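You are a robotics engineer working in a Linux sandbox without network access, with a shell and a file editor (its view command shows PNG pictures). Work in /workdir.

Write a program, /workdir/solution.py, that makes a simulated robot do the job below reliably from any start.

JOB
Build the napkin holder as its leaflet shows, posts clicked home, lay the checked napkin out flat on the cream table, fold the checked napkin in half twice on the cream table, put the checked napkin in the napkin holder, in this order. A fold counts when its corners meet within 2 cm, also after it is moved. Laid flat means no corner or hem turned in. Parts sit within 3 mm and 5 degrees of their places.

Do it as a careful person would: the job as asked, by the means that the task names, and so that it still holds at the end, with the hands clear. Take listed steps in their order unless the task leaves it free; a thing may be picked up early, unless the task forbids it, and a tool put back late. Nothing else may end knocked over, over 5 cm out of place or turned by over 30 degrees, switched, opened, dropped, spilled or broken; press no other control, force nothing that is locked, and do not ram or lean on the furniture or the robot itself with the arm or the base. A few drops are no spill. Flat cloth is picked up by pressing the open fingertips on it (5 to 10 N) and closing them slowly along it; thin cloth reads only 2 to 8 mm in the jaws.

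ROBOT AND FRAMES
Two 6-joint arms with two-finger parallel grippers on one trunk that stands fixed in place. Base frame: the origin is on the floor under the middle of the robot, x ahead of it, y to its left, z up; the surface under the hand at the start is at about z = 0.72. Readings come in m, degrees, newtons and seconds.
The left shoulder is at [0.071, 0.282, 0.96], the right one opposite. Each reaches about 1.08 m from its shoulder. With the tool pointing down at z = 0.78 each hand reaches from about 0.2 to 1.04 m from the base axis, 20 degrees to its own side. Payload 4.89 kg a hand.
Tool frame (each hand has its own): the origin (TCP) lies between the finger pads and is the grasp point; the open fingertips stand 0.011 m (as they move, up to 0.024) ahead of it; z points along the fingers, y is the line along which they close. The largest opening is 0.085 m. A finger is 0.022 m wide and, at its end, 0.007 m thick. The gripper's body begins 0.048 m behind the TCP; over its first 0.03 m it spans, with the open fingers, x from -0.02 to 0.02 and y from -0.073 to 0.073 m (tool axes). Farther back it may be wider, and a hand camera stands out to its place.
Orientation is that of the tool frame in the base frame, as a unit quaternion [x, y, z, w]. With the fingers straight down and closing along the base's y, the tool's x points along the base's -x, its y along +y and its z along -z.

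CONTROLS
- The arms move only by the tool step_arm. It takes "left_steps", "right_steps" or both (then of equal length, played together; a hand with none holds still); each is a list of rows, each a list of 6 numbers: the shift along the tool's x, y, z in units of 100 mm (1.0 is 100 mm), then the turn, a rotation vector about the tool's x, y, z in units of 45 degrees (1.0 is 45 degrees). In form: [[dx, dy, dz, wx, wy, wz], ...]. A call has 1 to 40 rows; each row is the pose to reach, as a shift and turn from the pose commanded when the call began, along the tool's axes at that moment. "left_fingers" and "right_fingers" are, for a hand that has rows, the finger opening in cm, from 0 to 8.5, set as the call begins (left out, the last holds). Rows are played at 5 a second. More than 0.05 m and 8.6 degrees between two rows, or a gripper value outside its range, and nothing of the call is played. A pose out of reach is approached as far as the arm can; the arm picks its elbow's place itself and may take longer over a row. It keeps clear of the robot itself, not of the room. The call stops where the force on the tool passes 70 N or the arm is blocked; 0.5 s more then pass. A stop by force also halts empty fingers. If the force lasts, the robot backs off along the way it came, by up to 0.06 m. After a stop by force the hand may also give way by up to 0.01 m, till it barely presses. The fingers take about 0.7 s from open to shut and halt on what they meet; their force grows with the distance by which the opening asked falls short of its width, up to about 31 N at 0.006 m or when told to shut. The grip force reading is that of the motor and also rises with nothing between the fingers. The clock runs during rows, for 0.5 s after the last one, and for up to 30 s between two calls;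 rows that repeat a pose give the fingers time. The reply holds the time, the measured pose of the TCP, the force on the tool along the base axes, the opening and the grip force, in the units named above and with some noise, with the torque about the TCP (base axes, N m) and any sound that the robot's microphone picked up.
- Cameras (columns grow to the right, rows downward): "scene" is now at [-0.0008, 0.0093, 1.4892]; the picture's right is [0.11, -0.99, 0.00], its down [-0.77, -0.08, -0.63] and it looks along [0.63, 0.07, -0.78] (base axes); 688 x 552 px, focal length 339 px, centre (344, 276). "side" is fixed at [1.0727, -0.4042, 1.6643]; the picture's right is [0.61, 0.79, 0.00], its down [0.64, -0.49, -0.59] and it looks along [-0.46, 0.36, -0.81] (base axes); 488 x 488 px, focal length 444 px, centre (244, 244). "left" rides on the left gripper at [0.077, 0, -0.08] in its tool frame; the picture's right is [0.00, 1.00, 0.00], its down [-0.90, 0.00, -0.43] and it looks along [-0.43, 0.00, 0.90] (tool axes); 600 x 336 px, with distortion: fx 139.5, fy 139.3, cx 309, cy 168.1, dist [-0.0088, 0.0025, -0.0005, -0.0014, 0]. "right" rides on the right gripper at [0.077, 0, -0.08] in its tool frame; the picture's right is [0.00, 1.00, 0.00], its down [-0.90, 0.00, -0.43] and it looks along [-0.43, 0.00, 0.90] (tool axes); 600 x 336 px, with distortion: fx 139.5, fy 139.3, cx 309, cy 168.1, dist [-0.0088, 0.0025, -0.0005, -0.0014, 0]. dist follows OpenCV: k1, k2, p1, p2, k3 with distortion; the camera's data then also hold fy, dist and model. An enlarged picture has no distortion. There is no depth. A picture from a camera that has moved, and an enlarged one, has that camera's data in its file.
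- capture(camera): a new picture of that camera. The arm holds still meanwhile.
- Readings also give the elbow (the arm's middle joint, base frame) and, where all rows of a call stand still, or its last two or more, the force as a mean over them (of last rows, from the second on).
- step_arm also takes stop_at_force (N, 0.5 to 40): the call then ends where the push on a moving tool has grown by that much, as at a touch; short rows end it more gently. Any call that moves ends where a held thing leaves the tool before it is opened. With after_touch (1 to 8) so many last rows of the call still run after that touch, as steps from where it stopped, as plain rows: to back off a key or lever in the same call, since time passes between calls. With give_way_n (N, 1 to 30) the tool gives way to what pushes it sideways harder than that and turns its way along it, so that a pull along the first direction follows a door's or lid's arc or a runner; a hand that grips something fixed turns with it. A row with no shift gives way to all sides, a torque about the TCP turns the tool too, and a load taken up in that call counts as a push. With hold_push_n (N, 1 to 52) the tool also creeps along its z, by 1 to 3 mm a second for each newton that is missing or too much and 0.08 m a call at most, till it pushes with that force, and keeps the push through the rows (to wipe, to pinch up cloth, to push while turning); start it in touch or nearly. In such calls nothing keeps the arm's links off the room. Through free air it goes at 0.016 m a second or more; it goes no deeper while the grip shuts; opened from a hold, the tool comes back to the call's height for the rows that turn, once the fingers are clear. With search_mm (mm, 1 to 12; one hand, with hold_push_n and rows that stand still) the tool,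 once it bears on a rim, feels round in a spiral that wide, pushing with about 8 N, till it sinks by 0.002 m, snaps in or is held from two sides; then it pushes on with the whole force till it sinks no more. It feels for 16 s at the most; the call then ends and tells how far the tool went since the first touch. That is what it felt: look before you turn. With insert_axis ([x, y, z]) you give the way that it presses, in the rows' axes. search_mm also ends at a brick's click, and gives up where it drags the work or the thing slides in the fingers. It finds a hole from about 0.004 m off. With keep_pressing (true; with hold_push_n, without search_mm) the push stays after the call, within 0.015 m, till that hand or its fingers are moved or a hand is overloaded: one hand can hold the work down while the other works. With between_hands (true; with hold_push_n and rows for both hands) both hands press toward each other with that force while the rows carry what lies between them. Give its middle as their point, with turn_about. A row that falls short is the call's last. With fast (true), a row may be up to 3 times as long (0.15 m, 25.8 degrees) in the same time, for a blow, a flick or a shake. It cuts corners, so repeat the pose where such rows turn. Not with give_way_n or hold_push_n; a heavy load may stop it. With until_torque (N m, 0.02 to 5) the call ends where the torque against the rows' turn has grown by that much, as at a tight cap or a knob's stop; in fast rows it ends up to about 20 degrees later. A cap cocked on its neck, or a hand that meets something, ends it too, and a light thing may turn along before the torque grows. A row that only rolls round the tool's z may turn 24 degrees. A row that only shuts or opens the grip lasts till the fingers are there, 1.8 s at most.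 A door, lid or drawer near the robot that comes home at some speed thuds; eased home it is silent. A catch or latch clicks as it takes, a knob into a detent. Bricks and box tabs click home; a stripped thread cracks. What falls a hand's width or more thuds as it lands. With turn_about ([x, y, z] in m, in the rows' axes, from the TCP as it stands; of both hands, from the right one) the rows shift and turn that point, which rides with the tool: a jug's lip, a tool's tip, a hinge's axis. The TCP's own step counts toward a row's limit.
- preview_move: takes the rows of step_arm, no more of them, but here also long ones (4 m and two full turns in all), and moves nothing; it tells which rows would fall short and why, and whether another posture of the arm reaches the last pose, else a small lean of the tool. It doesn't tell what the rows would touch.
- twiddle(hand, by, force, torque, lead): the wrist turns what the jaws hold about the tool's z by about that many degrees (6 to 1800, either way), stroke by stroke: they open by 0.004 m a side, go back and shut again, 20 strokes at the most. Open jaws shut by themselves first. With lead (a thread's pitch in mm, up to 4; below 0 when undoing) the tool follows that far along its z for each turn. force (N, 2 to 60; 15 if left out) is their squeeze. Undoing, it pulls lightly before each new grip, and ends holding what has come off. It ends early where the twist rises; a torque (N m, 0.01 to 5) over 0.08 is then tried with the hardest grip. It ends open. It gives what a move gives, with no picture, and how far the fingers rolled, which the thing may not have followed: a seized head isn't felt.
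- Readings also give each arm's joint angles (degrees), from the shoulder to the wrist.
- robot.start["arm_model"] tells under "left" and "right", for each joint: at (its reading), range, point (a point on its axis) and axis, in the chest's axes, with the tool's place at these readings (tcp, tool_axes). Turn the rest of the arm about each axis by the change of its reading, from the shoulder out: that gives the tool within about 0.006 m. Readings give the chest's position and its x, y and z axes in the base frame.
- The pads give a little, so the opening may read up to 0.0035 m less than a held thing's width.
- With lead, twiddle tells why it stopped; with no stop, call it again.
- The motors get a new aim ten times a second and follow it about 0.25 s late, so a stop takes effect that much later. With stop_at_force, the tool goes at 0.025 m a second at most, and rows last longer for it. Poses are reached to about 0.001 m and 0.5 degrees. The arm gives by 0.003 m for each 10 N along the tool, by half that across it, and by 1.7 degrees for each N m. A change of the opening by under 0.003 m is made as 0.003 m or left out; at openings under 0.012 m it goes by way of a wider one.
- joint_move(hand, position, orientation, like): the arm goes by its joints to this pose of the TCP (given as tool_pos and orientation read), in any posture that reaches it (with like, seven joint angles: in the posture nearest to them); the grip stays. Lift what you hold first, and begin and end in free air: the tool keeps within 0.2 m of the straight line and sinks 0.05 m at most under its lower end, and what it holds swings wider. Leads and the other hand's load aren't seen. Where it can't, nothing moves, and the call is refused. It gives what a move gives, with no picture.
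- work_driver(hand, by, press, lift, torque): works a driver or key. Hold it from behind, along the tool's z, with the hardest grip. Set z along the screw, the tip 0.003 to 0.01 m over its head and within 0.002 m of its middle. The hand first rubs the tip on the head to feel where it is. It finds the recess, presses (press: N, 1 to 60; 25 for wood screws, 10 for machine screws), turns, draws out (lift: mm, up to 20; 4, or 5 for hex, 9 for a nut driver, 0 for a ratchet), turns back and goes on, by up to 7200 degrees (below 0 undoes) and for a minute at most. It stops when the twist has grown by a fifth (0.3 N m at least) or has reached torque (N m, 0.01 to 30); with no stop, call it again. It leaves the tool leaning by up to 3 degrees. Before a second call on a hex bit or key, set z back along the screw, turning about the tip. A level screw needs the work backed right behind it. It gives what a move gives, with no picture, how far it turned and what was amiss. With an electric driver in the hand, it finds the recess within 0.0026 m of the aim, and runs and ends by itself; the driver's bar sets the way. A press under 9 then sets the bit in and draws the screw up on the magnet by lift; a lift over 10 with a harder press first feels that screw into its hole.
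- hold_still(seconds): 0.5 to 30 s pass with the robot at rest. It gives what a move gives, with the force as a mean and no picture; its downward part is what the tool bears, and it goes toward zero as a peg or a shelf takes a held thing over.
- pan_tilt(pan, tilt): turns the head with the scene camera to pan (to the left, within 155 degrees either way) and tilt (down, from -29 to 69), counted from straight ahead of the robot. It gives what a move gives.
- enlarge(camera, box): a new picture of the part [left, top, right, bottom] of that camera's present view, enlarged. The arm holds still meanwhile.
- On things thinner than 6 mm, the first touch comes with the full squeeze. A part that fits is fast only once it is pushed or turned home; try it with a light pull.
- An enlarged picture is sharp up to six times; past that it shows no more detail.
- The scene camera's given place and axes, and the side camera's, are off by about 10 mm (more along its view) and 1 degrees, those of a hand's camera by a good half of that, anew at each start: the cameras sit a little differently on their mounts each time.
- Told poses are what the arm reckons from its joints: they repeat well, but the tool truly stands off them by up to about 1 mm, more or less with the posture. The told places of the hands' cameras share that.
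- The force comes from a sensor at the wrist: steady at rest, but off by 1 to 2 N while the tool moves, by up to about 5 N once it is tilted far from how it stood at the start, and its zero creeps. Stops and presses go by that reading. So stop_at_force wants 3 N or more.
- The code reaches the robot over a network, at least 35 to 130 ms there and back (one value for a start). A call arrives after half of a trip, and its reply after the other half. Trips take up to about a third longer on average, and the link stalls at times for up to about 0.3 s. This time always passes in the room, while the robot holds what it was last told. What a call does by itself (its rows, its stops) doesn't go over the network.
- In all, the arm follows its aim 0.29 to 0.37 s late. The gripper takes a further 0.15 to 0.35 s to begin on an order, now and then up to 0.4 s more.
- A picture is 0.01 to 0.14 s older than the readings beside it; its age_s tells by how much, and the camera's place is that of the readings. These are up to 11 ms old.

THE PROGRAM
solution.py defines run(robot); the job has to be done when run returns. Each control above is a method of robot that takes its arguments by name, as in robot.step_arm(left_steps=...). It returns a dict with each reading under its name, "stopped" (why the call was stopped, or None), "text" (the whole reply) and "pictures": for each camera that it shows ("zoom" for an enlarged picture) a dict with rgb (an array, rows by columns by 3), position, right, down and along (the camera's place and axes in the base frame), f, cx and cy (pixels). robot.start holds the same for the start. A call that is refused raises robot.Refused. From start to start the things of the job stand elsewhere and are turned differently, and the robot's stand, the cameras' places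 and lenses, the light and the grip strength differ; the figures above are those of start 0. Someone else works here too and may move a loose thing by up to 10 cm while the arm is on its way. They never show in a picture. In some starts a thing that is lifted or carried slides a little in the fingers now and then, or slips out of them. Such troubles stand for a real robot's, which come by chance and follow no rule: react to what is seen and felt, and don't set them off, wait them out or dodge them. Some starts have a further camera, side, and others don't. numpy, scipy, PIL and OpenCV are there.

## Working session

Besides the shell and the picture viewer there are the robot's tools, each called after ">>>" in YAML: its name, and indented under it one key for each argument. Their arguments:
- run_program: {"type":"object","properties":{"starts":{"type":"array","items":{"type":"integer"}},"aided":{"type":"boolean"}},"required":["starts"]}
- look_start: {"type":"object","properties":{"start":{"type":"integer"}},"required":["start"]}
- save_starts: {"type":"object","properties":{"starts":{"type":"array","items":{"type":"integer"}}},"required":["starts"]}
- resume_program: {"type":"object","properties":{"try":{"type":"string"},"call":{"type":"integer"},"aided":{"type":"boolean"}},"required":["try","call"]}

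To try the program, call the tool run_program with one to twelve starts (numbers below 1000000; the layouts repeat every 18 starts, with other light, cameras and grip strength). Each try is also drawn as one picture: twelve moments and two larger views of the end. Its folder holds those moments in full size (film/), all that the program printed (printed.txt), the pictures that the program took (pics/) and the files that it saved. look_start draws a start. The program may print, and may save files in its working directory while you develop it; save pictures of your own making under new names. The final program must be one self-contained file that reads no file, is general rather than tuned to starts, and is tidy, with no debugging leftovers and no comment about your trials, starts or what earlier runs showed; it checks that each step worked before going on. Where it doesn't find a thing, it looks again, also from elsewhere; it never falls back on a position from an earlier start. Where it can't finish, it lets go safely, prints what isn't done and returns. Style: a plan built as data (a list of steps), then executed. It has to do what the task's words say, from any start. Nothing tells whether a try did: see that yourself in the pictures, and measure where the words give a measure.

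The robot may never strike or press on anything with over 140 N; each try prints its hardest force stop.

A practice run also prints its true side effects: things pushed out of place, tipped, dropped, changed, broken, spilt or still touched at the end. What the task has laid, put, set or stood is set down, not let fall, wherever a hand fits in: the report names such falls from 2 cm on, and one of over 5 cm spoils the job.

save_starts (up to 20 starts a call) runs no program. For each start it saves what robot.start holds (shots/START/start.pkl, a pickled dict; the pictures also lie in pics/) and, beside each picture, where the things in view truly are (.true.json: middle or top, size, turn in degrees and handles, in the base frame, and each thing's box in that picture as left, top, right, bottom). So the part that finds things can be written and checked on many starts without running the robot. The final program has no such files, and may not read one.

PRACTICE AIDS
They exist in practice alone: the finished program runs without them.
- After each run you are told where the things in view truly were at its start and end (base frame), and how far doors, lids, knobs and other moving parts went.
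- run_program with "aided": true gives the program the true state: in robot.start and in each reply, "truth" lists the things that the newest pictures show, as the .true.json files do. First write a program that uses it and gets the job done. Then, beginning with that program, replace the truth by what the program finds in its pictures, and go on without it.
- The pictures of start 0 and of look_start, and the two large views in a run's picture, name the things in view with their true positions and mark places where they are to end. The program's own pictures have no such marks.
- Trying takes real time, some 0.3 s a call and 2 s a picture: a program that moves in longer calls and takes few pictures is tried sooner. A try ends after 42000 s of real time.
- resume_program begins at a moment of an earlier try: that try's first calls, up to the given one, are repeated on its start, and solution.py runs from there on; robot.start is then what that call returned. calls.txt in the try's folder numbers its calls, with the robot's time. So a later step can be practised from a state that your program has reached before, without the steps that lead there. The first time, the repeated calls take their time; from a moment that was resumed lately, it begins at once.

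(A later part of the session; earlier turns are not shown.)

```bash
cd /workdir && for n in 54 55 57 58 59 61 63 64 65 70; do echo "=== $n"; grep -E ">> (cloth|plan|TROUBLE)" runs/059_start$n/log.txt | cut -c1-220 | head -40; done
```

```text
=== 54
   >> TROUBLE the fingers did not shut on the part
   >> cloth 61 #263 a=0.251 box=0.214x0.163 open=0.24 top=0.787  d=[134, 53, 239, 129, 164, 232] z=[1, 5, 27, 1]
   >> plan cone 3.62 3.58  spin -21 way -90 share 1.0 run 0.09 [0.6409 0.0592]
   >> cloth 62 #276 a=0.350 box=0.323x0.172 open=0.33 top=0.77  d=[224, 69, 188, 114, 253, 136] z=[1, 0, 17, 1]
   >> plan cone 3.44 3.32  spin 21 way 90 share 1.0 run 0.09 [0.6409 0.1292]
   >> cloth 63 #291 a=0.382 box=0.346x0.174 open=0.36 top=0.768  d=[228, 109, 194, 81, 255, 200] z=[1, 2, 10, 2]
   >> plan cone 3.01 3.0  spin -1 way -90 share 1.0 run 0.09 [0.6409 0.0592]
   >> cloth 64 #304 a=0.392 box=0.370x0.175 open=0.38 top=0.764  d=[216, 204, 298, 125, 393, 100] z=[1, 1, 7, 6]
   >> plan tri 2.03 1.98  spin 3 way 0 share 1.0 run 0.09 [0.6409 0.0592]
   >> cloth 65 #324 a=0.456 box=0.318x0.297 open=0.45 top=0.761  d=[261, 302, 317, 315, 411, 56] z=[2, 1, 16, 3]
   >> plan tri 1.88 1.84  spin 9 way 0 share 1.0 run 0.09 [0.6409 0.0592]
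   >> cloth 66 #343 a=0.397 box=0.426x0.211 open=0.39 top=0.751  d=[248, 291, 302, 296, 427, 51] z=[4, 1, 13, 3]
   >> plan tri 1.74 1.7  spin 1 way 0 share 1.0 run 0.09 [0.6409 0.0592]
   >> cloth 67 #362 a=0.429 box=0.428x0.212 open=0.41 top=0.751  d=[251, 296, 307, 303, 433, 54] z=[6, 1, 14, 3]
   >> plan tri 1.74 1.7  spin 1 way 0 share 1.0 run 0.09 [0.6409 0.0592]
   >> cloth 68 #381 a=0.403 box=0.443x0.210 open=0.39 top=0.752  d=[262, 290, 299, 312, 445, 53] z=[4, 1, 13, 3]
   >> plan tri 1.74 1.7  spin 0 way 0 share 1.0 run 0.09 [0.6409 0.0592]
   >> cloth 69 #400 a=0.419 box=0.453x0.209 open=0.4 top=0.751  d=[262, 284, 296, 308, 447, 51] z=[4, 1, 1, 3]
   >> plan cone -0.41 -0.53  spin 84 way -90 share 1.0 run 0.09 [0.6409 0.0592]
   >> cloth 70 #413 a=0.240 box=0.276x0.163 open=0.23 top=0.775  d=[33, 107, 271, 153, 127, 170] z=[0, 24, 2, 18]
=== 55
   >> TROUBLE the right hand did not get there: stopped in row 12 (right hand): the held thing left the tool; the commanded pose is now the measured one
   >> cloth 67 #292 a=0.233 box=0.211x0.179 open=0.23 top=0.794  d=[124, 151, 155, 138, 171, 224] z=[1, 1, 25, 2]
   >> plan cone 3.62 3.57  spin -31 way -90 share 0.0 run 0.09 [0.7284 0.0289]
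   >> cloth 68 #305 a=0.233 box=0.198x0.163 open=0.23 top=0.784  d=[136, 72, 179, 106, 204, 140] z=[1, 1, 2, 2]
   >> plan cone 3.42 3.31  spin -18 way 90 share 0.0 run 0.09 [0.7284 0.0989]
   >> cloth 69 #320 a=0.386 box=0.413x0.159 open=0.38 top=0.769  d=[136, 143, 287, 282, 54, 417] z=[1, 14, 19, 1]
   >> plan tri 1.82 1.78  spin 1 way 180 share 0.0 run 0.09 [0.7284 0.0289]
   >> cloth 70 #340 a=0.468 box=0.460x0.234 open=0.45 top=0.739  d=[311, 315, 326, 301, 31, 454] z=[1, 18, 18, 12]
   >> plan sq 0.59 0.51  spin -48 way 0 share 0.0 run 0.09 [0.7284 0.0289]
   >> cloth 71 #361 a=0.461 box=0.453x0.219 open=0.45 top=0.745  d=[292, 306, 310, 284, 31, 440] z=[1, 25, 2, 19]
   >> plan sq 0.85 0.84  spin 2 way 0 share 0.0 run 0.09 [0.7284 0.0289]
   >> cloth 72 #382 a=0.455 box=0.449x0.223 open=0.45 top=0.744  d=[264, 311, 309, 282, 60, 442] z=[1, 23, 9, 17]
   >> plan sq 0.96 0.95  spin 2 way 0 share 0.0 run 0.09 [0.7284 0.0289]
   >> cloth 73 #403 a=0.458 box=0.447x0.225 open=0.44 top=0.744  d=[257, 313, 306, 295, 61, 439] z=[1, 24, 9, 11]
   >> plan sq 0.95 0.93  spin 2 way 0 share 0.0 run 0.09 [0.7284 0.0289]
   >> cloth 74 #424 a=0.458 box=0.443x0.217 open=0.45 top=0.745  d=[261, 317, 297, 296, 56, 442] z=[0, 18, 2, 7]
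=== 57
   >> TROUBLE the right hand did not get there: stopped in row 7 (right hand): the held thing left the tool; the commanded pose is now the measured one
   >> cloth 63 #272 a=0.209 box=0.198x0.176 open=0.21 top=0.797  d=[140, 157, 125, 99, 128, 222] z=[1, 7, 11, 1]
   >> plan cone 3.55 3.19  spin 159 way -90 share 0.5 run 0.09 [0.6459 0.0463]
   >> cloth 64 #285 a=0.354 box=0.405x0.147 open=0.34 top=0.761  d=[124, 204, 209, 282, 94, 405] z=[1, 2, 1, 1]
   >> plan tri 1.9 1.85  spin -7 way 0 share 1.0 run 0.09 [0.6459 0.0463]
   >> cloth 65 #305 a=0.470 box=0.464x0.225 open=0.45 top=0.751  d=[319, 325, 302, 300, 7, 453] z=[1, 16, 2, 22]
   >> plan sq 0.75 0.54  spin -45 way 90 share 1.0 run 0.09 [0.6059 0.1163]
   >> cloth 66 #326 a=0.909 box=0.331x0.327 gap=0.025 open=0.88 top=0.747  d=[302, 314, 321, 327, 436, 457] z=[1, 1, 1, 1]
   >> plan sq 0.74 0.66  spin -9 way 0 share 1.0 run 0.09 [0.6059 0.0463]
   >> cloth 67 #347 a=0.879 box=0.334x0.314 gap=0.043 open=0.85 top=0.746  d=[296, 320, 296, 255, 431, 391] z=[1, 2, 1, 2]
   >> plan sq 0.78 0.51  spin -89 way 0 share 1.0 run 0.09 [0.6059 0.0463]
   >> cloth 68 #368 a=0.956 box=0.340x0.328 gap=0.037 open=0.92 top=0.743  d=[309, 276, 312, 327, 415, 448] z=[3, 1, 1, 1]
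   >> cloth 69 #400 a=0.945 box=0.336x0.332 gap=0.043 open=0.91 top=0.737  d=[318, 249, 321, 330, 407, 449] z=[1, 3, 1, -1]
   >> plan sq 0.2 0.46 flip spin -12 way 90 share 0.5 run 0.09 [0.6059 0.1163]
   >> TROUBLE the hands did not get there: None
   >> TROUBLE the left hand did not get there: None
   >> TROUBLE the left hand did not get there: None
=== 58
   >> cloth 62 #270 a=0.187 box=0.212x0.121 open=0.19 top=0.78  d=[112, 182, 58, 118, 99, 219] z=[8, 3, 24, 1]
   >> plan cone 3.38 3.12  spin -49 way 90 share 1.0 run 0.05 [0.5949 0.0499]
   >> cloth 63 #285 a=0.373 box=0.393x0.162 open=0.36 top=0.76  d=[118, 220, 156, 258, 103, 374] z=[1, 16, 1, 1]
   >> plan tri 2.14 1.94  spin -1 way 0 share 1.0 run 0.09 [0.6349 0.0499]
   >> cloth 64 #305 a=0.471 box=0.438x0.229 open=0.46 top=0.745  d=[312, 318, 293, 327, 34, 438] z=[4, 18, 1, 2]
   >> plan sq 0.89 0.65  spin -48 way 180 share 1.0 run 0.05 [0.5949 0.0499]
   >> cloth 65 #326 a=0.525 box=0.423x0.249 open=0.51 top=0.747  d=[321, 308, 280, 326, 48, 425] z=[1, 1, 3, 1]
   >> plan sq 0.51 0.42  spin -4 way 90 share 1.0 run 0.09 [0.6349 0.1199]
   >> cloth 66 #347 a=0.915 box=0.335x0.327 gap=0.031 open=0.88 top=0.745  d=[324, 326, 285, 322, 462, 426] z=[1, 2, 1, 1]
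   >> cloth 67 #373 a=0.718 box=0.335x0.268 gap=0.118 open=0.72 top=0.732  d=[277, 321, 230, 329, 441, 373] z=[-59, 6, 1, -115]
   >> plan sq 0.49 0.43  spin -12 way -90 share 1.0 run 0.09 [0.6749 0.0499]
   >> cloth 68 #394 a=0.825 box=0.346x0.283 gap=0.046 open=0.78 top=0.744  d=[248, 293, 266, 336, 412, 399] z=[1, 1, 1, 1]
   >> plan sq 1.06 0.98  spin 1 way 90 share 1.0 run 0.09 [0.6349 0.1199]
   >> cloth 69 #415 a=0.735 box=0.341x0.257 gap=0.074 open=0.7 top=0.744  d=[213, 311, 162, 335, 367, 378] z=[1, 10, 1, 4]
   >> plan sq 0.98 0.97  spin -2 way -90 share 1.0 run 0.09 [0.6349 0.0499]
   >> cloth 70 #436 a=0.794 box=0.345x0.300 gap=0.074 open=0.76 top=0.739  d=[270, 319, 167, 333, 342, 429] z=[1, 9, 1, 1]
   >> plan sq 0.97 0.89  spin 0 way 90 share 1.0 run 0.09 [0.6349 0.1199]
   >> cloth 71 #457 a=0.811 box=0.339x0.299 gap=0.049 open=0.78 top=0.74  d=[276, 319, 220, 322, 398, 410] z=[1, 9, 2, 4]
=== 59
   >> cloth 59 #261 a=0.192 box=0.221x0.124 open=0.19 top=0.78  d=[134, 100, 159, 106, 55, 233] z=[18, 2, 41, 1]
   >> plan cone 3.42 3.25  spin 114 way -90 share 0.0 run 0.09 [0.6942 0.0232]
   >> cloth 60 #274 a=0.333 box=0.387x0.146 open=0.32 top=0.765  d=[110, 160, 250, 288, 88, 395] z=[6, 6, 1, 1]
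   >> plan tri 2.04 1.99  spin -4 way 0 share 0.0 run 0.09 [0.6942 0.0232]
   >> cloth 61 #294 a=0.447 box=0.452x0.224 open=0.43 top=0.741  d=[321, 321, 314, 315, 1, 450] z=[1, 13, 1, 7]
   >> plan tri 1.74 1.7  spin -1 way 0 share 0.0 run 0.09 [0.6942 0.0232]
   >> cloth 62 #313 a=0.451 box=0.449x0.227 open=0.44 top=0.744  d=[309, 318, 320, 283, 39, 454] z=[14, 8, 19, 7]
   >> plan sq 0.93 0.68  spin -44 way 90 share 0.0 run 0.09 [0.6942 0.1632]
   >> cloth 63 #334 a=0.918 box=0.330x0.323 gap=0.024 open=0.89 top=0.735  d=[316, 312, 314, 296, 409, 465] z=[1, 1, 4, 1]
   >> cloth 64 #360 a=0.977 box=0.337x0.333 gap=0.011 open=0.95 top=0.734  d=[325, 323, 331, 306, 430, 478] z=[1, 2, 3, 1]
   >> cloth 65 #374 a=0.993 box=0.337x0.332 gap=0.005 open=0.97 top=0.73  d=[333, 330, 331, 330, 460, 477] z=[1, 1, 5, 1]
   >> plan 0.58 spin -12 way -90 lean 35 [0.6942 0.0232]
   >> cloth 66 #395 a=0.502 box=0.338x0.168 open=0.49 top=0.74  d=[9, 332, 7, 334, 332, 334] z=[4, 2, 7, 3]
   >> plan 0.62 spin 0 way 0 lean 35 [0.6942 0.0232]
   >> cloth 67 #415 a=0.282 box=0.186x0.184 open=0.28 top=0.749  d=[9, 20, 18, 19, 24, 23] z=[1, 1, 2, 3]
   >> plan 0.16 spin 4 way 2
   >> cloth 69 #434 a=0.311 box=0.200x0.190 open=0.27 top=0.756  d=[4, 19, 19, 10, 16, 8] z=[13, 13, 16, 16]
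=== 61
   >> TROUBLE the part has slipped in or out of the fingers
   >> TROUBLE the part does not go in
   >> cloth 76 #321 a=0.209 box=0.191x0.150 open=0.21 top=0.79  d=[124, 147, 85, 103, 81, 213] z=[2, 1, 26, 2]
   >> plan cone 3.71 3.38  spin 131 way -90 share 1.0 run 0.09 [0.5351 0.1743]
   >> cloth 77 #334 a=0.369 box=0.388x0.138 open=0.36 top=0.774  d=[214, 125, 277, 185, 98, 399] z=[1, 3, 3, 2]
   >> plan tri 2.11 1.97  spin -1 way 0 share 1.0 run 0.09 [0.5351 0.1743]
   >> cloth 78 #354 a=0.475 box=0.318x0.303 open=0.46 top=0.748  d=[328, 325, 308, 289, 20, 397] z=[1, 9, 1, 6]
   >> plan sq 1.61 1.05  spin -48 way 90 share 0.5 run 0.01 [0.5351 0.1043]
   >> cloth 79 #375 a=0.434 box=0.403x0.221 open=0.43 top=0.748  d=[311, 303, 288, 268, 22, 404] z=[2, 14, 4, 4]
   >> plan tri 2.08 1.88  spin 49 way 0 share 1.0 run 0.09 [0.5351 0.1743]
   >> cloth 80 #394 a=0.458 box=0.408x0.224 open=0.44 top=0.751  d=[320, 312, 287, 287, 9, 416] z=[3, 10, 6, 1]
   >> plan sq 1.49 0.81  spin -46 way 90 share 0 run 0.01 [0.5351 0.1043]
   >> cloth 81 #415 a=0.407 box=0.398x0.208 open=0.4 top=0.747  d=[309, 308, 252, 260, 8, 404] z=[1, 9, 3, 2]
   >> plan tri 2.13 1.93  spin 50 way 0 share 1.0 run 0.09 [0.5351 0.1743]
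   >> cloth 82 #434 a=0.465 box=0.407x0.223 open=0.46 top=0.75  d=[307, 305, 259, 274, 15, 412] z=[3, 19, 6, 1]
   >> plan cone -0.26 -0.49  spin 93 way -90 share 1.0 run 0.09 [0.5351 0.1743]
   >> cloth 83 #447 a=0.204 box=0.229x0.148 open=0.21 top=0.767  d=[130, 123, 201, 210, 16, 83] z=[10, 3, 15, 0]
   >> plan cone 3.93 3.68  spin -52 way 90 share 1.0 run 0.09 [0.5751 0.2443]
   >> cloth 84 #462 a=0.208 box=0.198x0.171 open=0.2 top=0.756  d=[83, 80, 135, 138, 7, 58] z=[14, 1, 11, 5]
   >> cloth 85 #464 a=0.207 box=0.196x0.171 open=0.2 top=0.756  d=[83, 80, 135, 138, 7, 58] z=[14, 1, 11, 5]
=== 63
   >> TROUBLE the fingers did not shut on the part
   >> cloth 61 #264 a=0.168 box=0.194x0.126 open=0.17 top=0.78  d=[123, 180, 70, 119, 109, 223] z=[11, 4, 19, 1]
   >> plan cone 3.3 3.09  spin -24 way 90 share 0.0 run 0.09 [0.4748 0.2084]
   >> cloth 62 #277 a=0.436 box=0.395x0.194 open=0.42 top=0.751  d=[162, 256, 183, 272, 98, 415] z=[1, 27, 1, 1]
   >> plan tri 1.87 1.75  spin -3 way 0 share 0.0 run 0.09 [0.4348 0.1384]
   >> cloth 63 #297 a=0.461 box=0.423x0.234 open=0.44 top=0.75  d=[306, 264, 255, 293, 59, 408] z=[3, 30, 1, 1]
   >> plan sq 0.92 0.7  spin 50 way -90 share 0.0 run 0.09 [0.4348 0.0684]
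   >> cloth 64 #318 a=0.833 box=0.323x0.314 gap=0.047 open=0.8 top=0.742  d=[243, 263, 305, 285, 381, 392] z=[5, 9, 1, 1]
   >> plan sq 1.48 1.06  spin 6 way 180 share 0.0 run 0.01 [0.4348 0.0684]
   >> cloth 65 #339 a=0.768 box=0.326x0.293 gap=0.092 open=0.74 top=0.753  d=[242, 319, 216, 289, 410, 345] z=[1, 17, 1, 1]
   >> plan sq 1.05 0.78  spin -4 way 0 share 0.0 run 0.05 [0.4348 0.0684]
   >> cloth 66 #360 a=0.832 box=0.329x0.308 gap=0.052 open=0.8 top=0.742  d=[278, 308, 243, 295, 427, 365] z=[1, 20, 5, 1]
   >> plan sq 1.14 0.86  spin 85 way -90 share 0.0 run 0.09 [0.4348 0.0684]
   >> cloth 67 #381 a=0.877 box=0.336x0.315 gap=0.057 open=0.85 top=0.74  d=[282, 318, 249, 287, 443, 356] z=[1, 18, 1, 1]
   >> plan sq 1.1 0.7  spin -92 way 0 share 0.0 run 0.05 [0.4348 0.0684]
   >> cloth 68 #402 a=0.272 box=0.272x0.185 open=0.43 top=0.798  d=[192, 165, 266, 195, 236, 333] z=[1, 27, 1, 1]
   >> cloth 69 #405 a=0.269 box=0.265x0.185 open=0.43 top=0.798  d=[192, 165, 266, 195, 236, 333] z=[1, 27, 1, 1]
   >> plan cone 4.19 3.98  spin -21 way 90 share 0.0 run 0.09 [0.4748 0.2084]
   >> cloth 70 #419 a=0.389 box=0.390x0.151 open=0.37 top=0.759  d=[140, 129, 292, 259, 41, 387] z=[2, 17, 8, 1]
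=== 64
   >> TROUBLE the part is no longer where it was
   >> TROUBLE the part is no longer where it was
   >> TROUBLE the part is no longer where it was
   >> cloth 72 #283 a=0.163 box=0.215x0.106 open=0.16 top=0.776  d=[128, 144, 121, 118, 33, 237] z=[15, 2, 45, 1]
   >> plan cone 3.5 3.45  spin -28 way -90 share 1.0 run 0.09 [0.7645 0.0101]
   >> cloth 73 #296 a=0.213 box=0.221x0.136 open=0.2 top=0.782  d=[109, 53, 148, 110, 124, 170] z=[26, 1, 1, 5]
   >> plan cone 3.54 3.41  spin -27 way 90 share 1.0 run 0.09 [0.7645 0.0801]
   >> cloth 74 #311 a=0.365 box=0.338x0.151 open=0.36 top=0.757  d=[88, 201, 23, 183, 198, 180] z=[1, 1, 9, 2]
   >> plan cone 3.54 3.49  spin 27 way -90 share 1.0 run 0.09 [0.7645 0.0101]
   >> cloth 75 #324 a=0.476 box=0.371x0.198 open=0.46 top=0.751  d=[108, 253, 159, 294, 158, 361] z=[1, 1, 7, 12]
   >> plan tri 2.12 2.07  spin 18 way 0 share 1.0 run 0.09 [0.7645 0.0101]
   >> cloth 76 #344 a=0.449 box=0.409x0.221 open=0.44 top=0.744  d=[228, 292, 241, 291, 80, 380] z=[5, 1, 1, 9]
   >> plan tri 1.88 1.84  spin -8 way 0 share 1.0 run 0.09 [0.7645 0.0101]
   >> cloth 77 #363 a=0.455 box=0.422x0.219 open=0.45 top=0.744  d=[225, 290, 271, 329, 86, 398] z=[5, 2, 1, 4]
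   >> plan tri 1.77 1.73  spin 5 way 0 share 1.0 run 0.09 [0.7645 0.0101]
   >> cloth 78 #382 a=0.462 box=0.427x0.213 open=0.47 top=0.743  d=[226, 283, 270, 326, 76, 410] z=[5, 4, 1, 2]
   >> plan tri 1.73 1.7  spin 1 way 0 share 1.0 run 0.09 [0.7645 0.0101]
   >> cloth 79 #401 a=0.446 box=0.433x0.205 open=0.45 top=0.744  d=[233, 273, 274, 313, 53, 413] z=[5, 2, 1, 4]
   >> plan cone -0.15 -0.34  spin -70 way 90 share 1.0 run 0.09 [0.7645 0.0801]
   >> cloth 80 #416 a=0.235 box=0.208x0.200 open=0.24 top=0.759  d=[247, 259, 181, 172, 32, 90] z=[1, 6, 27, 4]
=== 65
   >> TROUBLE the fingers did not shut on the part
   >> cloth 63 #272 a=0.255 box=0.202x0.200 open=0.25 top=0.8  d=[130, 112, 248, 122, 204, 225] z=[3, 3, 1, 1]
   >> plan cone 3.55 3.3  spin -32 way -90 share 0.5 run 0.09 [0.7628 0.0064]
   >> cloth 64 #285 a=0.463 box=0.416x0.158 open=0.46 top=0.749  d=[193, 238, 237, 194, 420, 1] z=[1, 1, 12, 0]
   >> plan tri 1.84 1.78  spin -8 way 0 share 1.0 run 0.09 [0.7628 0.0064]
   >> cloth 65 #305 a=0.440 box=0.450x0.208 open=0.44 top=0.745  d=[292, 287, 304, 262, 453, 31] z=[7, 2, 1, 1]
   >> plan tri 1.75 1.7  spin -1 way 0 share 1.0 run 0.09 [0.7628 0.0064]
   >> cloth 66 #324 a=0.418 box=0.449x0.202 open=0.41 top=0.743  d=[296, 286, 300, 263, 457, 33] z=[8, 2, 9, 1]
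   >> plan tri 1.76 1.7  spin -2 way 0 share 1.0 run 0.09 [0.7628 0.0064]
   >> cloth 67 #343 a=0.408 box=0.466x0.199 open=0.41 top=0.74  d=[308, 293, 312, 274, 471, 35] z=[7, 2, 11, 1]
   >> plan tri 1.76 1.7  spin 0 way 0 share 1.0 run 0.09 [0.7628 0.0064]
   >> cloth 68 #362 a=0.416 box=0.466x0.200 open=0.42 top=0.741  d=[311, 287, 304, 289, 468, 25] z=[17, 4, 11, 1]
   >> plan cone -0.29 -0.51  spin 84 way -90 share 1.0 run 0.09 [0.7228 0.0064]
   >> cloth 69 #375 a=0.471 box=0.430x0.177 open=0.46 top=0.756  d=[266, 175, 267, 183, 92, 437] z=[11, 1, 2, 9]
   >> plan tri 1.76 1.7  spin 10 way 0 share 1.0 run 0.09 [0.7628 0.0064]
   >> cloth 70 #394 a=0.455 box=0.446x0.217 open=0.45 top=0.741  d=[298, 310, 309, 315, 14, 455] z=[16, 15, 12, 2]
   >> plan sq 0.94 0.54  spin 44 way 180 share 1.0 run 0.01 [0.7628 0.0064]
   >> cloth 71 #415 a=0.469 box=0.318x0.274 open=0.46 top=0.745  d=[260, 265, 273, 311, 39, 414] z=[10, 1, 4, 2]
=== 70
   >> cloth 60 #259 a=0.207 box=0.203x0.150 open=0.2 top=0.784  d=[114, 124, 171, 116, 134, 219] z=[14, 2, 1, 1]
   >> plan cone 3.53 3.24  spin 133 way -90 share 1.0 run 0.09 [0.6055 0.2598]
   >> cloth 61 #272 a=0.415 box=0.393x0.174 open=0.4 top=0.759  d=[169, 247, 138, 239, 101, 369] z=[1, 5, 1, 1]
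   >> plan tri 2.06 1.94  spin -5 way 0 share 1.0 run 0.09 [0.6455 0.2598]
   >> cloth 62 #292 a=0.481 box=0.423x0.229 open=0.46 top=0.748  d=[180, 276, 288, 286, 103, 417] z=[1, 3, 1, 5]
   >> plan sq 1.15 0.9  spin -53 way 90 share 1.0 run 0.05 [0.6055 0.1898]
   >> cloth 63 #313 a=0.853 box=0.347x0.299 gap=0.054 open=0.82 top=0.743  d=[300, 281, 261, 327, 449, 373] z=[18, 4, 1, 1]
   >> plan sq 0.86 0.63  spin 92 way 0 share 1.0 run 0.09 [0.6055 0.2598]
   >> cloth 64 #334 a=0.828 box=0.341x0.282 gap=0.061 open=0.79 top=0.742  d=[283, 325, 221, 302, 422, 378] z=[1, 5, 1, 2]
   >> plan sq 0.78 0.46  spin -2 way 180 share 1.0 run 0.01 [0.6055 0.1898]
   >> cloth 65 #355 a=0.828 box=0.340x0.284 gap=0.045 open=0.8 top=0.745  d=[286, 319, 238, 300, 422, 387] z=[2, 1, 1, 4]
   >> plan sq 1.41 1.23  spin 90 way 0 share 1.0 run 0.09 [0.6055 0.1898]
   >> cloth 66 #376 a=0.827 box=0.325x0.310 gap=0.034 open=0.79 top=0.746  d=[312, 308, 255, 309, 431, 404] z=[9, 1, 1, 1]
   >> plan sq 1.08 0.76  spin 1 way 180 share 1.0 run 0.01 [0.6055 0.1898]
   >> cloth 67 #397 a=0.761 box=0.324x0.275 gap=0.046 open=0.72 top=0.742  d=[321, 234, 275, 216, 394, 349] z=[1, 1, 1, 1]
   >> plan sq 1.3 1.12  spin 92 way 0 share 1.0 run 0.09 [0.6055 0.1898]
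   >> cloth 68 #418 a=0.793 box=0.334x0.290 gap=0.039 open=0.76 top=0.744  d=[297, 265, 259, 247, 348, 405] z=[1, 1, 1, 1]
```

```bash
cd /workdir && wc -l src/*.py && cat src/flat.py
```

```text
   263 src/bench.py
   408 src/build.py
    74 src/cl0.py
    52 src/cl1.py
   542 src/cloth.py
   230 src/core.py
    50 src/d1.py
   112 src/dev.py
    82 src/dev0.py
    21 src/e1.py
    24 src/e10.py
    18 src/e11.py
    19 src/e12.py
    40 src/e13.py
    37 src/e14.py
    27 src/e15.py
    42 src/e16.py
    38 src/e17.py
    42 src/e18.py
    31 src/e19.py
    16 src/e2.py
    48 src/e20.py
    16 src/e21.py
    79 src/e22.py
     5 src/e23.py
    59 src/e24.py
    98 src/e25.py
   102 src/e26.py
    12 src/e27.py
    80 src/e28.py
     8 src/e29.py
    26 src/e3.py
    17 src/e4.py
    19 src/e5.py
    14 src/e6.py
    36 src/e7.py
    35 src/e8.py
    17 src/e9.py
    72 src/eye.py
    92 src/face.py
   158 src/find.py
   154 src/fit.py
   257 src/flat.py
   214 src/fold.py
   250 src/hands.py
    14 src/m1.py
    14 src/m2.py
    66 src/main.py
   113 src/outline.py
    75 src/page.py
    78 src/room.py
    34 src/rs.py
  4430 total


# ---------------------------------------------------------------- laying the napkin out flat

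BITE, IRON, SLANT, SQUARING = 0.05, 0.07, 45, 1.0
Hold = collections.namedtuple("Hold", "point across drag")
Drape = collections.namedtuple("Drape", "drop span length width")
CONE, TRIANGLE, SQUARE = Drape(0.42, 0, 0.45, 0.18), Drape(0.235, 0.42, 0.25, 0.46), Drape(0.3, 0.29, SIDE, SIDE)
Grasp = collections.namedtuple("Grasp", "cost shape holds front")
Round = collections.namedtuple("Round", "cost grasp tools spin way turned share centre run")


def beak_hold(tip):
    """A pinch that folds the tip along its middle."""
    return Hold(at_height(tip.place - tip.out * 0.028, TABLE), np.cross(UP, tip.out), np.zeros(3))


def corner_hold(tip, along, back):
    """A pinch that raises a ridge across the corner; only the outer finger moves while it shuts."""
    if tip.angle < 68:
        return beak_hold(tip)
    across = np.cos(np.radians(SLANT)) * along + np.sin(np.radians(SLANT)) * back
    return Hold(at_height(tip.place + (along + back) * 0.01 + across * BITE / 2, TABLE), across, across * BITE / 2)


def by_side(first, second):
    return dict(zip(HANDS, sorted((first, second), key=lambda hold: -hold.point[1])))


def hem_grasps(napkin):
    """The napkin hangs open from the two ends of a hem; what is turned in should hang at the bottom."""
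    corners = napkin.corners
    tips = [napkin.tip(unit(corner - corners.mean(0))) for corner in corners]
    gaps = [norm(tip.place - corner) + 0.015 * (tip.angle < 68) for tip, corner in zip(tips, corners)]
    for k in range(4):
        along, back = unit(corners[k - 1] - corners[k]), unit(corners[k - 3] - corners[k])
        if max(gaps[k], gaps[k - 1]) < 0.085 and np.ptp(napkin.rim @ back) > 0.24:
            holds = corner_hold(tips[k], along, back), corner_hold(tips[k - 1], -along, back)
            for order in (holds, holds[::-1]):
                if unit(order[0].point - order[1].point)[1] > -0.35:
                    yield Grasp(16 * (gaps[k] + gaps[k - 1]), SQUARE, dict(zip(HANDS, order)), -back)


def grasps_on(bench, napkin, stale):
    """The ways to take the napkin, best first. Hung from a tip it becomes a cone with a corner at each end, hung from
    these a triangle, whose sides are hems. When the last rounds have gained nothing, it all begins anew."""
    found = [] if napkin.share < 0.45 else list(hem_grasps(napkin))
    ways = [direction(angle) for angle in range(0, 360, 10)]
    longest = max(ways, key=lambda way: np.ptp(napkin.rim @ way))
    ends = [napkin.tip(way) for way in (longest, -longest)]
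    chord = ends[0].place - ends[1].place
    if norm(chord) > 0.36:
        found += [Grasp(1.7 + 8 * max(0, 0.42 - norm(chord)), TRIANGLE, by_side(*map(beak_hold, ends)), unit(np.cross(UP, chord)) * sense)
                  for sense in (1, -1)]
    knot = napkin.plan.places(np.argwhere(napkin.stripes).mean(0)) if napkin.stripes.any() else napkin.middle
    for tip in {tuple(tip.place.round(2)): tip for tip in map(napkin.tip, ways)}.values():
        free = norm(tip.place - knot) if bench.trail is None else (tip.place - napkin.middle) @ bench.trail
        cost = 3.6 - 4 * free + max(0, tip.angle - 85) / 60 - 4 * stale
        found += [Grasp(cost, CONE, {hand: beak_hold(tip)}, tip.out) for hand in HANDS]
    found = [grasp._replace(cost=grasp.cost + sum(0.7 * (norm(hold.point - place) < 0.02) for hold in grasp.holds.values() for place in bench.missed))
             for grasp in found if all(inside(bench.table, hold.point + np.outer((-0.03, 0.03), hold.across)).min() > 0.012
                                       for hold in grasp.holds.values())]
    return sorted(found, key=lambda grasp: grasp.cost)


def squared(tools, front, yawed, tilted):
    """The hands turned about their fingertips, by these shares, so that the pads lie in the plane of the hanging napkin
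    and the fingers point into it."""
    turned, half = {}, held_line(tools)[1]
    for hand, tool in tools.items():
        angle = wrap(heading(front) - heading(tool[:3, 1]), 180)
        axes = leaning(half * SIDES[hand], tilted * min(abs(angle), 45)) @ turn(UP, yawed * angle) @ tool[:3, :3]
        turned[hand] = pose(apply(tool, UP * TIP) - axes[:, 2] * TIP, axes)
    return turned


def ironing(tool, middle):
    """How a hand moves while it opens, so that the finger nearer to the napkin's middle stays where it is."""
    across = unit(at_height(tool[:3, 1], 0))
    return across * np.clip(2 * across @ unit(apply(tool, UP * TIP) - middle), -1, 1) * (IRON / 2 + 0.002)


def withdrawn(tool):
    return shifted(tool, UP * 0.03 - tool[:3, 2] * 0.07)


def course(bench, plan, tools, spread=0.0):
    """The stops that hang the napkin up and those that draw it onto the table, turned over or not."""
    shape, front = plan.grasp.shape, plan.grasp.front
    start, hang, top = held_line(tools)[0], plan.centre - plan.way * plan.run, max(0.33, shape.drop + 0.075)
    length = plan.run + shape.length / 2 - 0.035

    def stop(place, spun, yawed, tilted, spread):
        if len(tools) == 1:
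            return swung(bench, tools, place, plan.spin * spun, turn(UP, plan.spin * spun) @ front, -60 * plan.share * tilted)
        return swung(bench, squared(tools, front, yawed, plan.share * tilted), place, plan.spin * spun, AHEAD, 0, spread)

    lifting = (stop(start + along * (hang - start) + UP * z * top, spun, share, share, -0.008 * share)
               for along, z, spun, share in ((0.02, 0.18, 0, 0.4), (0.1, 0.5, 0.1, 0.8), (0.35, 0.85, 0.4, 1), (0.7, 1, 0.75, 1), (1, 1, 1, 1)))
    laying = (stop(hang + plan.way * along * length + UP * z * shape.drop, 1, 2 - share if plan.turned else share, share, spread)
              for along, z, share in ((0, 1.13, 1), (0.24, 0.93, 1), (0.52, 0.62, 1), (0.76, 0.35, 0.8), (0.94, 0.12, 0.3), (1, 0.03, 0)))
    return lifting, laying


def feasible(bench, plan, start, stops, blocks):
    """Can the hands pass the stops and then open on the table?"""
    stops, kept = itertools.tee(stops)
    if not passes(bench, start, stops, blocks):
        return False
    ends = {hand: shifted(tool, ironing(tool, plan.centre) * (not plan.turned)) for hand, tool in list(kept)[-1].items()}
    return all(bench.room(hand, place, IRON, blocks[1:]) > 0 for hand, tool in ends.items() for place in (tool, withdrawn(tool)))


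def landings(bench, shape):
    """Where and which way that shape could be drawn onto the table, as (cost, way, centre, run)."""
    blocks = bench.blocks()[1:]
    for angle, x, y, drag in itertools.product(range(0, 360, 30), (0, -0.04, 0.04), (0, 0.07, 0.14), (0.09, 0.05, 0.01)):
        way, centre, run = direction(angle), bench.spot + vec(x, y, 0), shape.length / 2 + drag
        foot = rim_of(centre - way * run, way, 0, shape.width)
        rim = rim_of(centre, way, shape.length, shape.width)
        if (clearance(bench, rim, blocks) > 0.005 and leeway(foot, blocks) > 0.015
                and (shape is not CONE or inside(bench.table, foot).min() > 0)):
            askew = abs(wrap(angle, 90)) / 300 if shape is SQUARE else abs(wrap(angle - 90 * (shape is CONE), 180)) / 100
            yield 1.2 * norm(centre - bench.spot) + 3 * (0.09 - drag) + askew + 5 * max(0, 0.07 - leeway(rim, blocks)), way, centre, run


def rounds_for(bench, grasp, places, turn_over):
    """All the rounds that begin with that grasp, feasible or not."""
    options = [contacts(bench, hand, hold.point, hold.across, BITE) for hand, hold in grasp.holds.items()]
    if len(options) == 1:
        starts = [(cost, {hand: tool}) for hand in grasp.holds for cost, tool in options[0][:4]]
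    else:
        starts = both_contacts(bench, options, [hold.drag for hold in grasp.holds.values()])
    sides = [(0, False)] + [(-0.6 if turn_over else 0.8, True)] * (grasp.shape is SQUARE)
    for (cost, tools), (more, turned), (effort, way, centre, run), share in itertools.product(starts, sides, places, (SQUARING, SQUARING / 2, 0)):
        spin = wrap(heading(way) - heading(grasp.front) + 180 * turned)
        if abs(spin) < (115 if len(tools) == 2 else 180):
            yield Round(grasp.cost + 0.1 * cost + more + effort + 0.25 * (SQUARING - share) + abs(spin) / 700,
                        grasp, tools, spin, way, turned, share, centre, run)


def best_round(bench, napkin, stale, turn_over):
    """The cheapest round that the arms can do."""
    blocks, best = bench.blocks(), None
    places = {shape: list(landings(bench, shape)) for shape in (CONE, TRIANGLE, SQUARE)}
    for grasp in grasps_on(bench, napkin, stale):
        limit = np.inf if best is None else best.cost
        if grasp.cost - 0.6 * turn_over > limit:
            break
        for plan in sorted((plan for plan in rounds_for(bench, grasp, places[grasp.shape], turn_over) if plan.cost < limit),
                           key=lambda plan: plan.cost):
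            tools = {hand: shifted(tool, grasp.holds[hand].drag) for hand, tool in plan.tools.items()}
            if feasible(bench, plan, tools, itertools.chain(*course(bench, plan, tools, 0.01)), blocks):
                best = plan
                break
    if best is None:
        raise Trouble("no hand reaches the napkin")
    return best


def iron_out(bench, hands, middle):
    """Open the pinches on the table, so that the fingers smooth the gathered cloth away from its middle."""
    rig = bench.rig
    rig.stay(hands, 5, hold_push_n=PUSH)
    shifts = {hand: ironing(tool, middle) for hand, tool in present(bench, hands).items()}
    rig.follow({hand: [shifted(rig.tool(hand), shift)] for hand, shift in shifts.items()},
               speed=max(0.005, max(map(norm, shifts.values())) / 2), rest=2, fingers=IRON, hold_push_n=PUSH)
    rig.follow({hand: [shifted(tool, UP * 0.015), withdrawn(tool)] for hand, tool in present(bench, hands).items()}, speed=0.12)


def spread_out(bench, napkin, plan):
    """One round: pinch the napkin up, let it hang, taut if from two hands, and draw it onto the table."""
    hands, holds, shape = list(plan.tools), plan.grasp.holds, plan.grasp.shape
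    dbg_plan('round', plan.tools)
    note('plan', {CONE: 'cone', TRIANGLE: 'tri', SQUARE: 'sq'}[shape], round(plan.cost, 2), round(plan.grasp.cost, 2), 'flip' * plan.turned, 'spin', round(plan.spin), 'way', round(heading(plan.way)), 'share', plan.share, 'run', round(plan.run - shape.length / 2, 2), plan.centre[:2])
    hover(bench, plan.tools, BITE)
    try:
        pinch(bench, plan.tools, {hand: hold.drag for hand, hold in holds.items()})
    except Trouble:
        bench.missed += [hold.point for hand, hold in holds.items() if not holding(bench, hand)]
        iron_out(bench, hands, napkin.middle)
        raise
    bench.missed, tools = [], present(bench, hands)
    carry(bench, list(course(bench, plan, tools)[0]), 0.2)
    spread = 0.0
    if len(hands) == 2:
        slack = max(0.01, shape.span / 2 - norm(held_line(tools)[1]))
        most = next((most for most in (slack, slack / 2) if feasible(
            bench, plan, present(bench, hands), course(bench, plan, tools, most)[1], bench.blocks())), 0.01)
        spread = draw_taut(bench, most + 0.008) - 0.008
        dbg_hang(bench)
    bench.napkin, bench.trail = plan.centre, -plan.way
    carry(bench, list(course(bench, plan, tools, spread)[1]), 0.16)
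    dbg_hands(bench, 'laid', hands if shape is SQUARE else [])
    if plan.turned:
        release(bench, 0.05, [{hand: withdrawn(bench.rig.tool(hand)) for hand in hands}])
    else:
        iron_out(bench, hands, plan.centre)


def sweep(bench, gap, point, out):
    """Smooth the cloth out to the point: one fingertip holds it down while the other strokes outward."""
    rig, narrow, wide = bench.rig, 0.014, 0.084
    for back in np.linspace(np.clip(2 * gap + 0.012, 0.068, 0.13), 0.068, 1 + (gap > 0.035)):
        start = point - out * (back - narrow / 2)
        options = [(cost + 2 * (rig.place(hand)[2] > TABLE + 0.2), hand, tool) for hand in HANDS
                   for cost, tool in contacts(bench, hand, start + out * 0.02, out, narrow)[:1]]
        if not options or inside(bench.table, start) < 0.025:
            return
        _, hand, tool = min(options, key=lambda option: option[0])
        tool = shifted(tool, -out * 0.02)
        dbg_plan('sweep', {hand: tool})
        bench.take_over(hand)
        bench.travel(hand, shifted(tool, UP * 0.06), fingers=narrow)
        press_on(bench, {hand: tool}, PUSH)
        rig.nudge(hand, out * (wide - narrow) / 2, speed=0.015, fingers=wide, hold_push_n=PUSH)
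        rig.nudge(hand, UP * 0.06, speed=0.12)


def smooth(bench, napkin):
    """Sweep out small parts that are turned in, for as long as that helps."""
    for _ in range(3):
        gaps, chosen = sorted(napkin.gaps(), key=lambda gap: -gap[0]), []
        for gap in gaps:
            if gap[0] > 0.008 and all(norm(gap[1] - other[1]) > 0.1 for other in chosen):
                chosen.append(gap)
        if napkin.share < 0.88 or not 0 < len(chosen) < 5 or gaps[0][0] > 0.06:
            break
        for gap in sorted(chosen, key=lambda gap: gap[1][1] < napkin.middle[1]):
            sweep(bench, *gap)
        before, napkin = sum(max(0, gap[0]) for gap in gaps), see_napkin(bench)
        if sum(max(0, gap[0]) for gap in napkin.gaps()) > 0.7 * before:
            break
    return napkin


def lay_flat(bench):
    """Spread and smooth the napkin, round by round, till its whole square shows within reach."""
    bench.folds, bench.missed, shares, tries = 0, [], [], 0
    napkin = see_napkin(bench)
    for _ in range(16):
        dbg_cap()
        if dbg_flat(napkin, tries) and inside(bench.table, napkin.rim).min() > 0 and first_fold(bench, napkin) is not None:
            bench.seen = napkin
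            return
        stale = len(shares) > 4 and max(shares[-4:]) < min(0.75, shares[-5] + 0.05)
        try:
            spread_out(bench, napkin, best_round(bench, napkin, stale, tries % 3 == 2))
        except Trouble as trouble:
            note('TROUBLE', trouble)
            free_hands(bench)
            napkin = see_napkin(bench)
            continue
        napkin = smooth(bench, see_napkin(bench))
        shares = [napkin.share] if stale else shares + [napkin.share]
        tries += napkin.share > 0.88
    raise Trouble("the napkin does not come flat")
```

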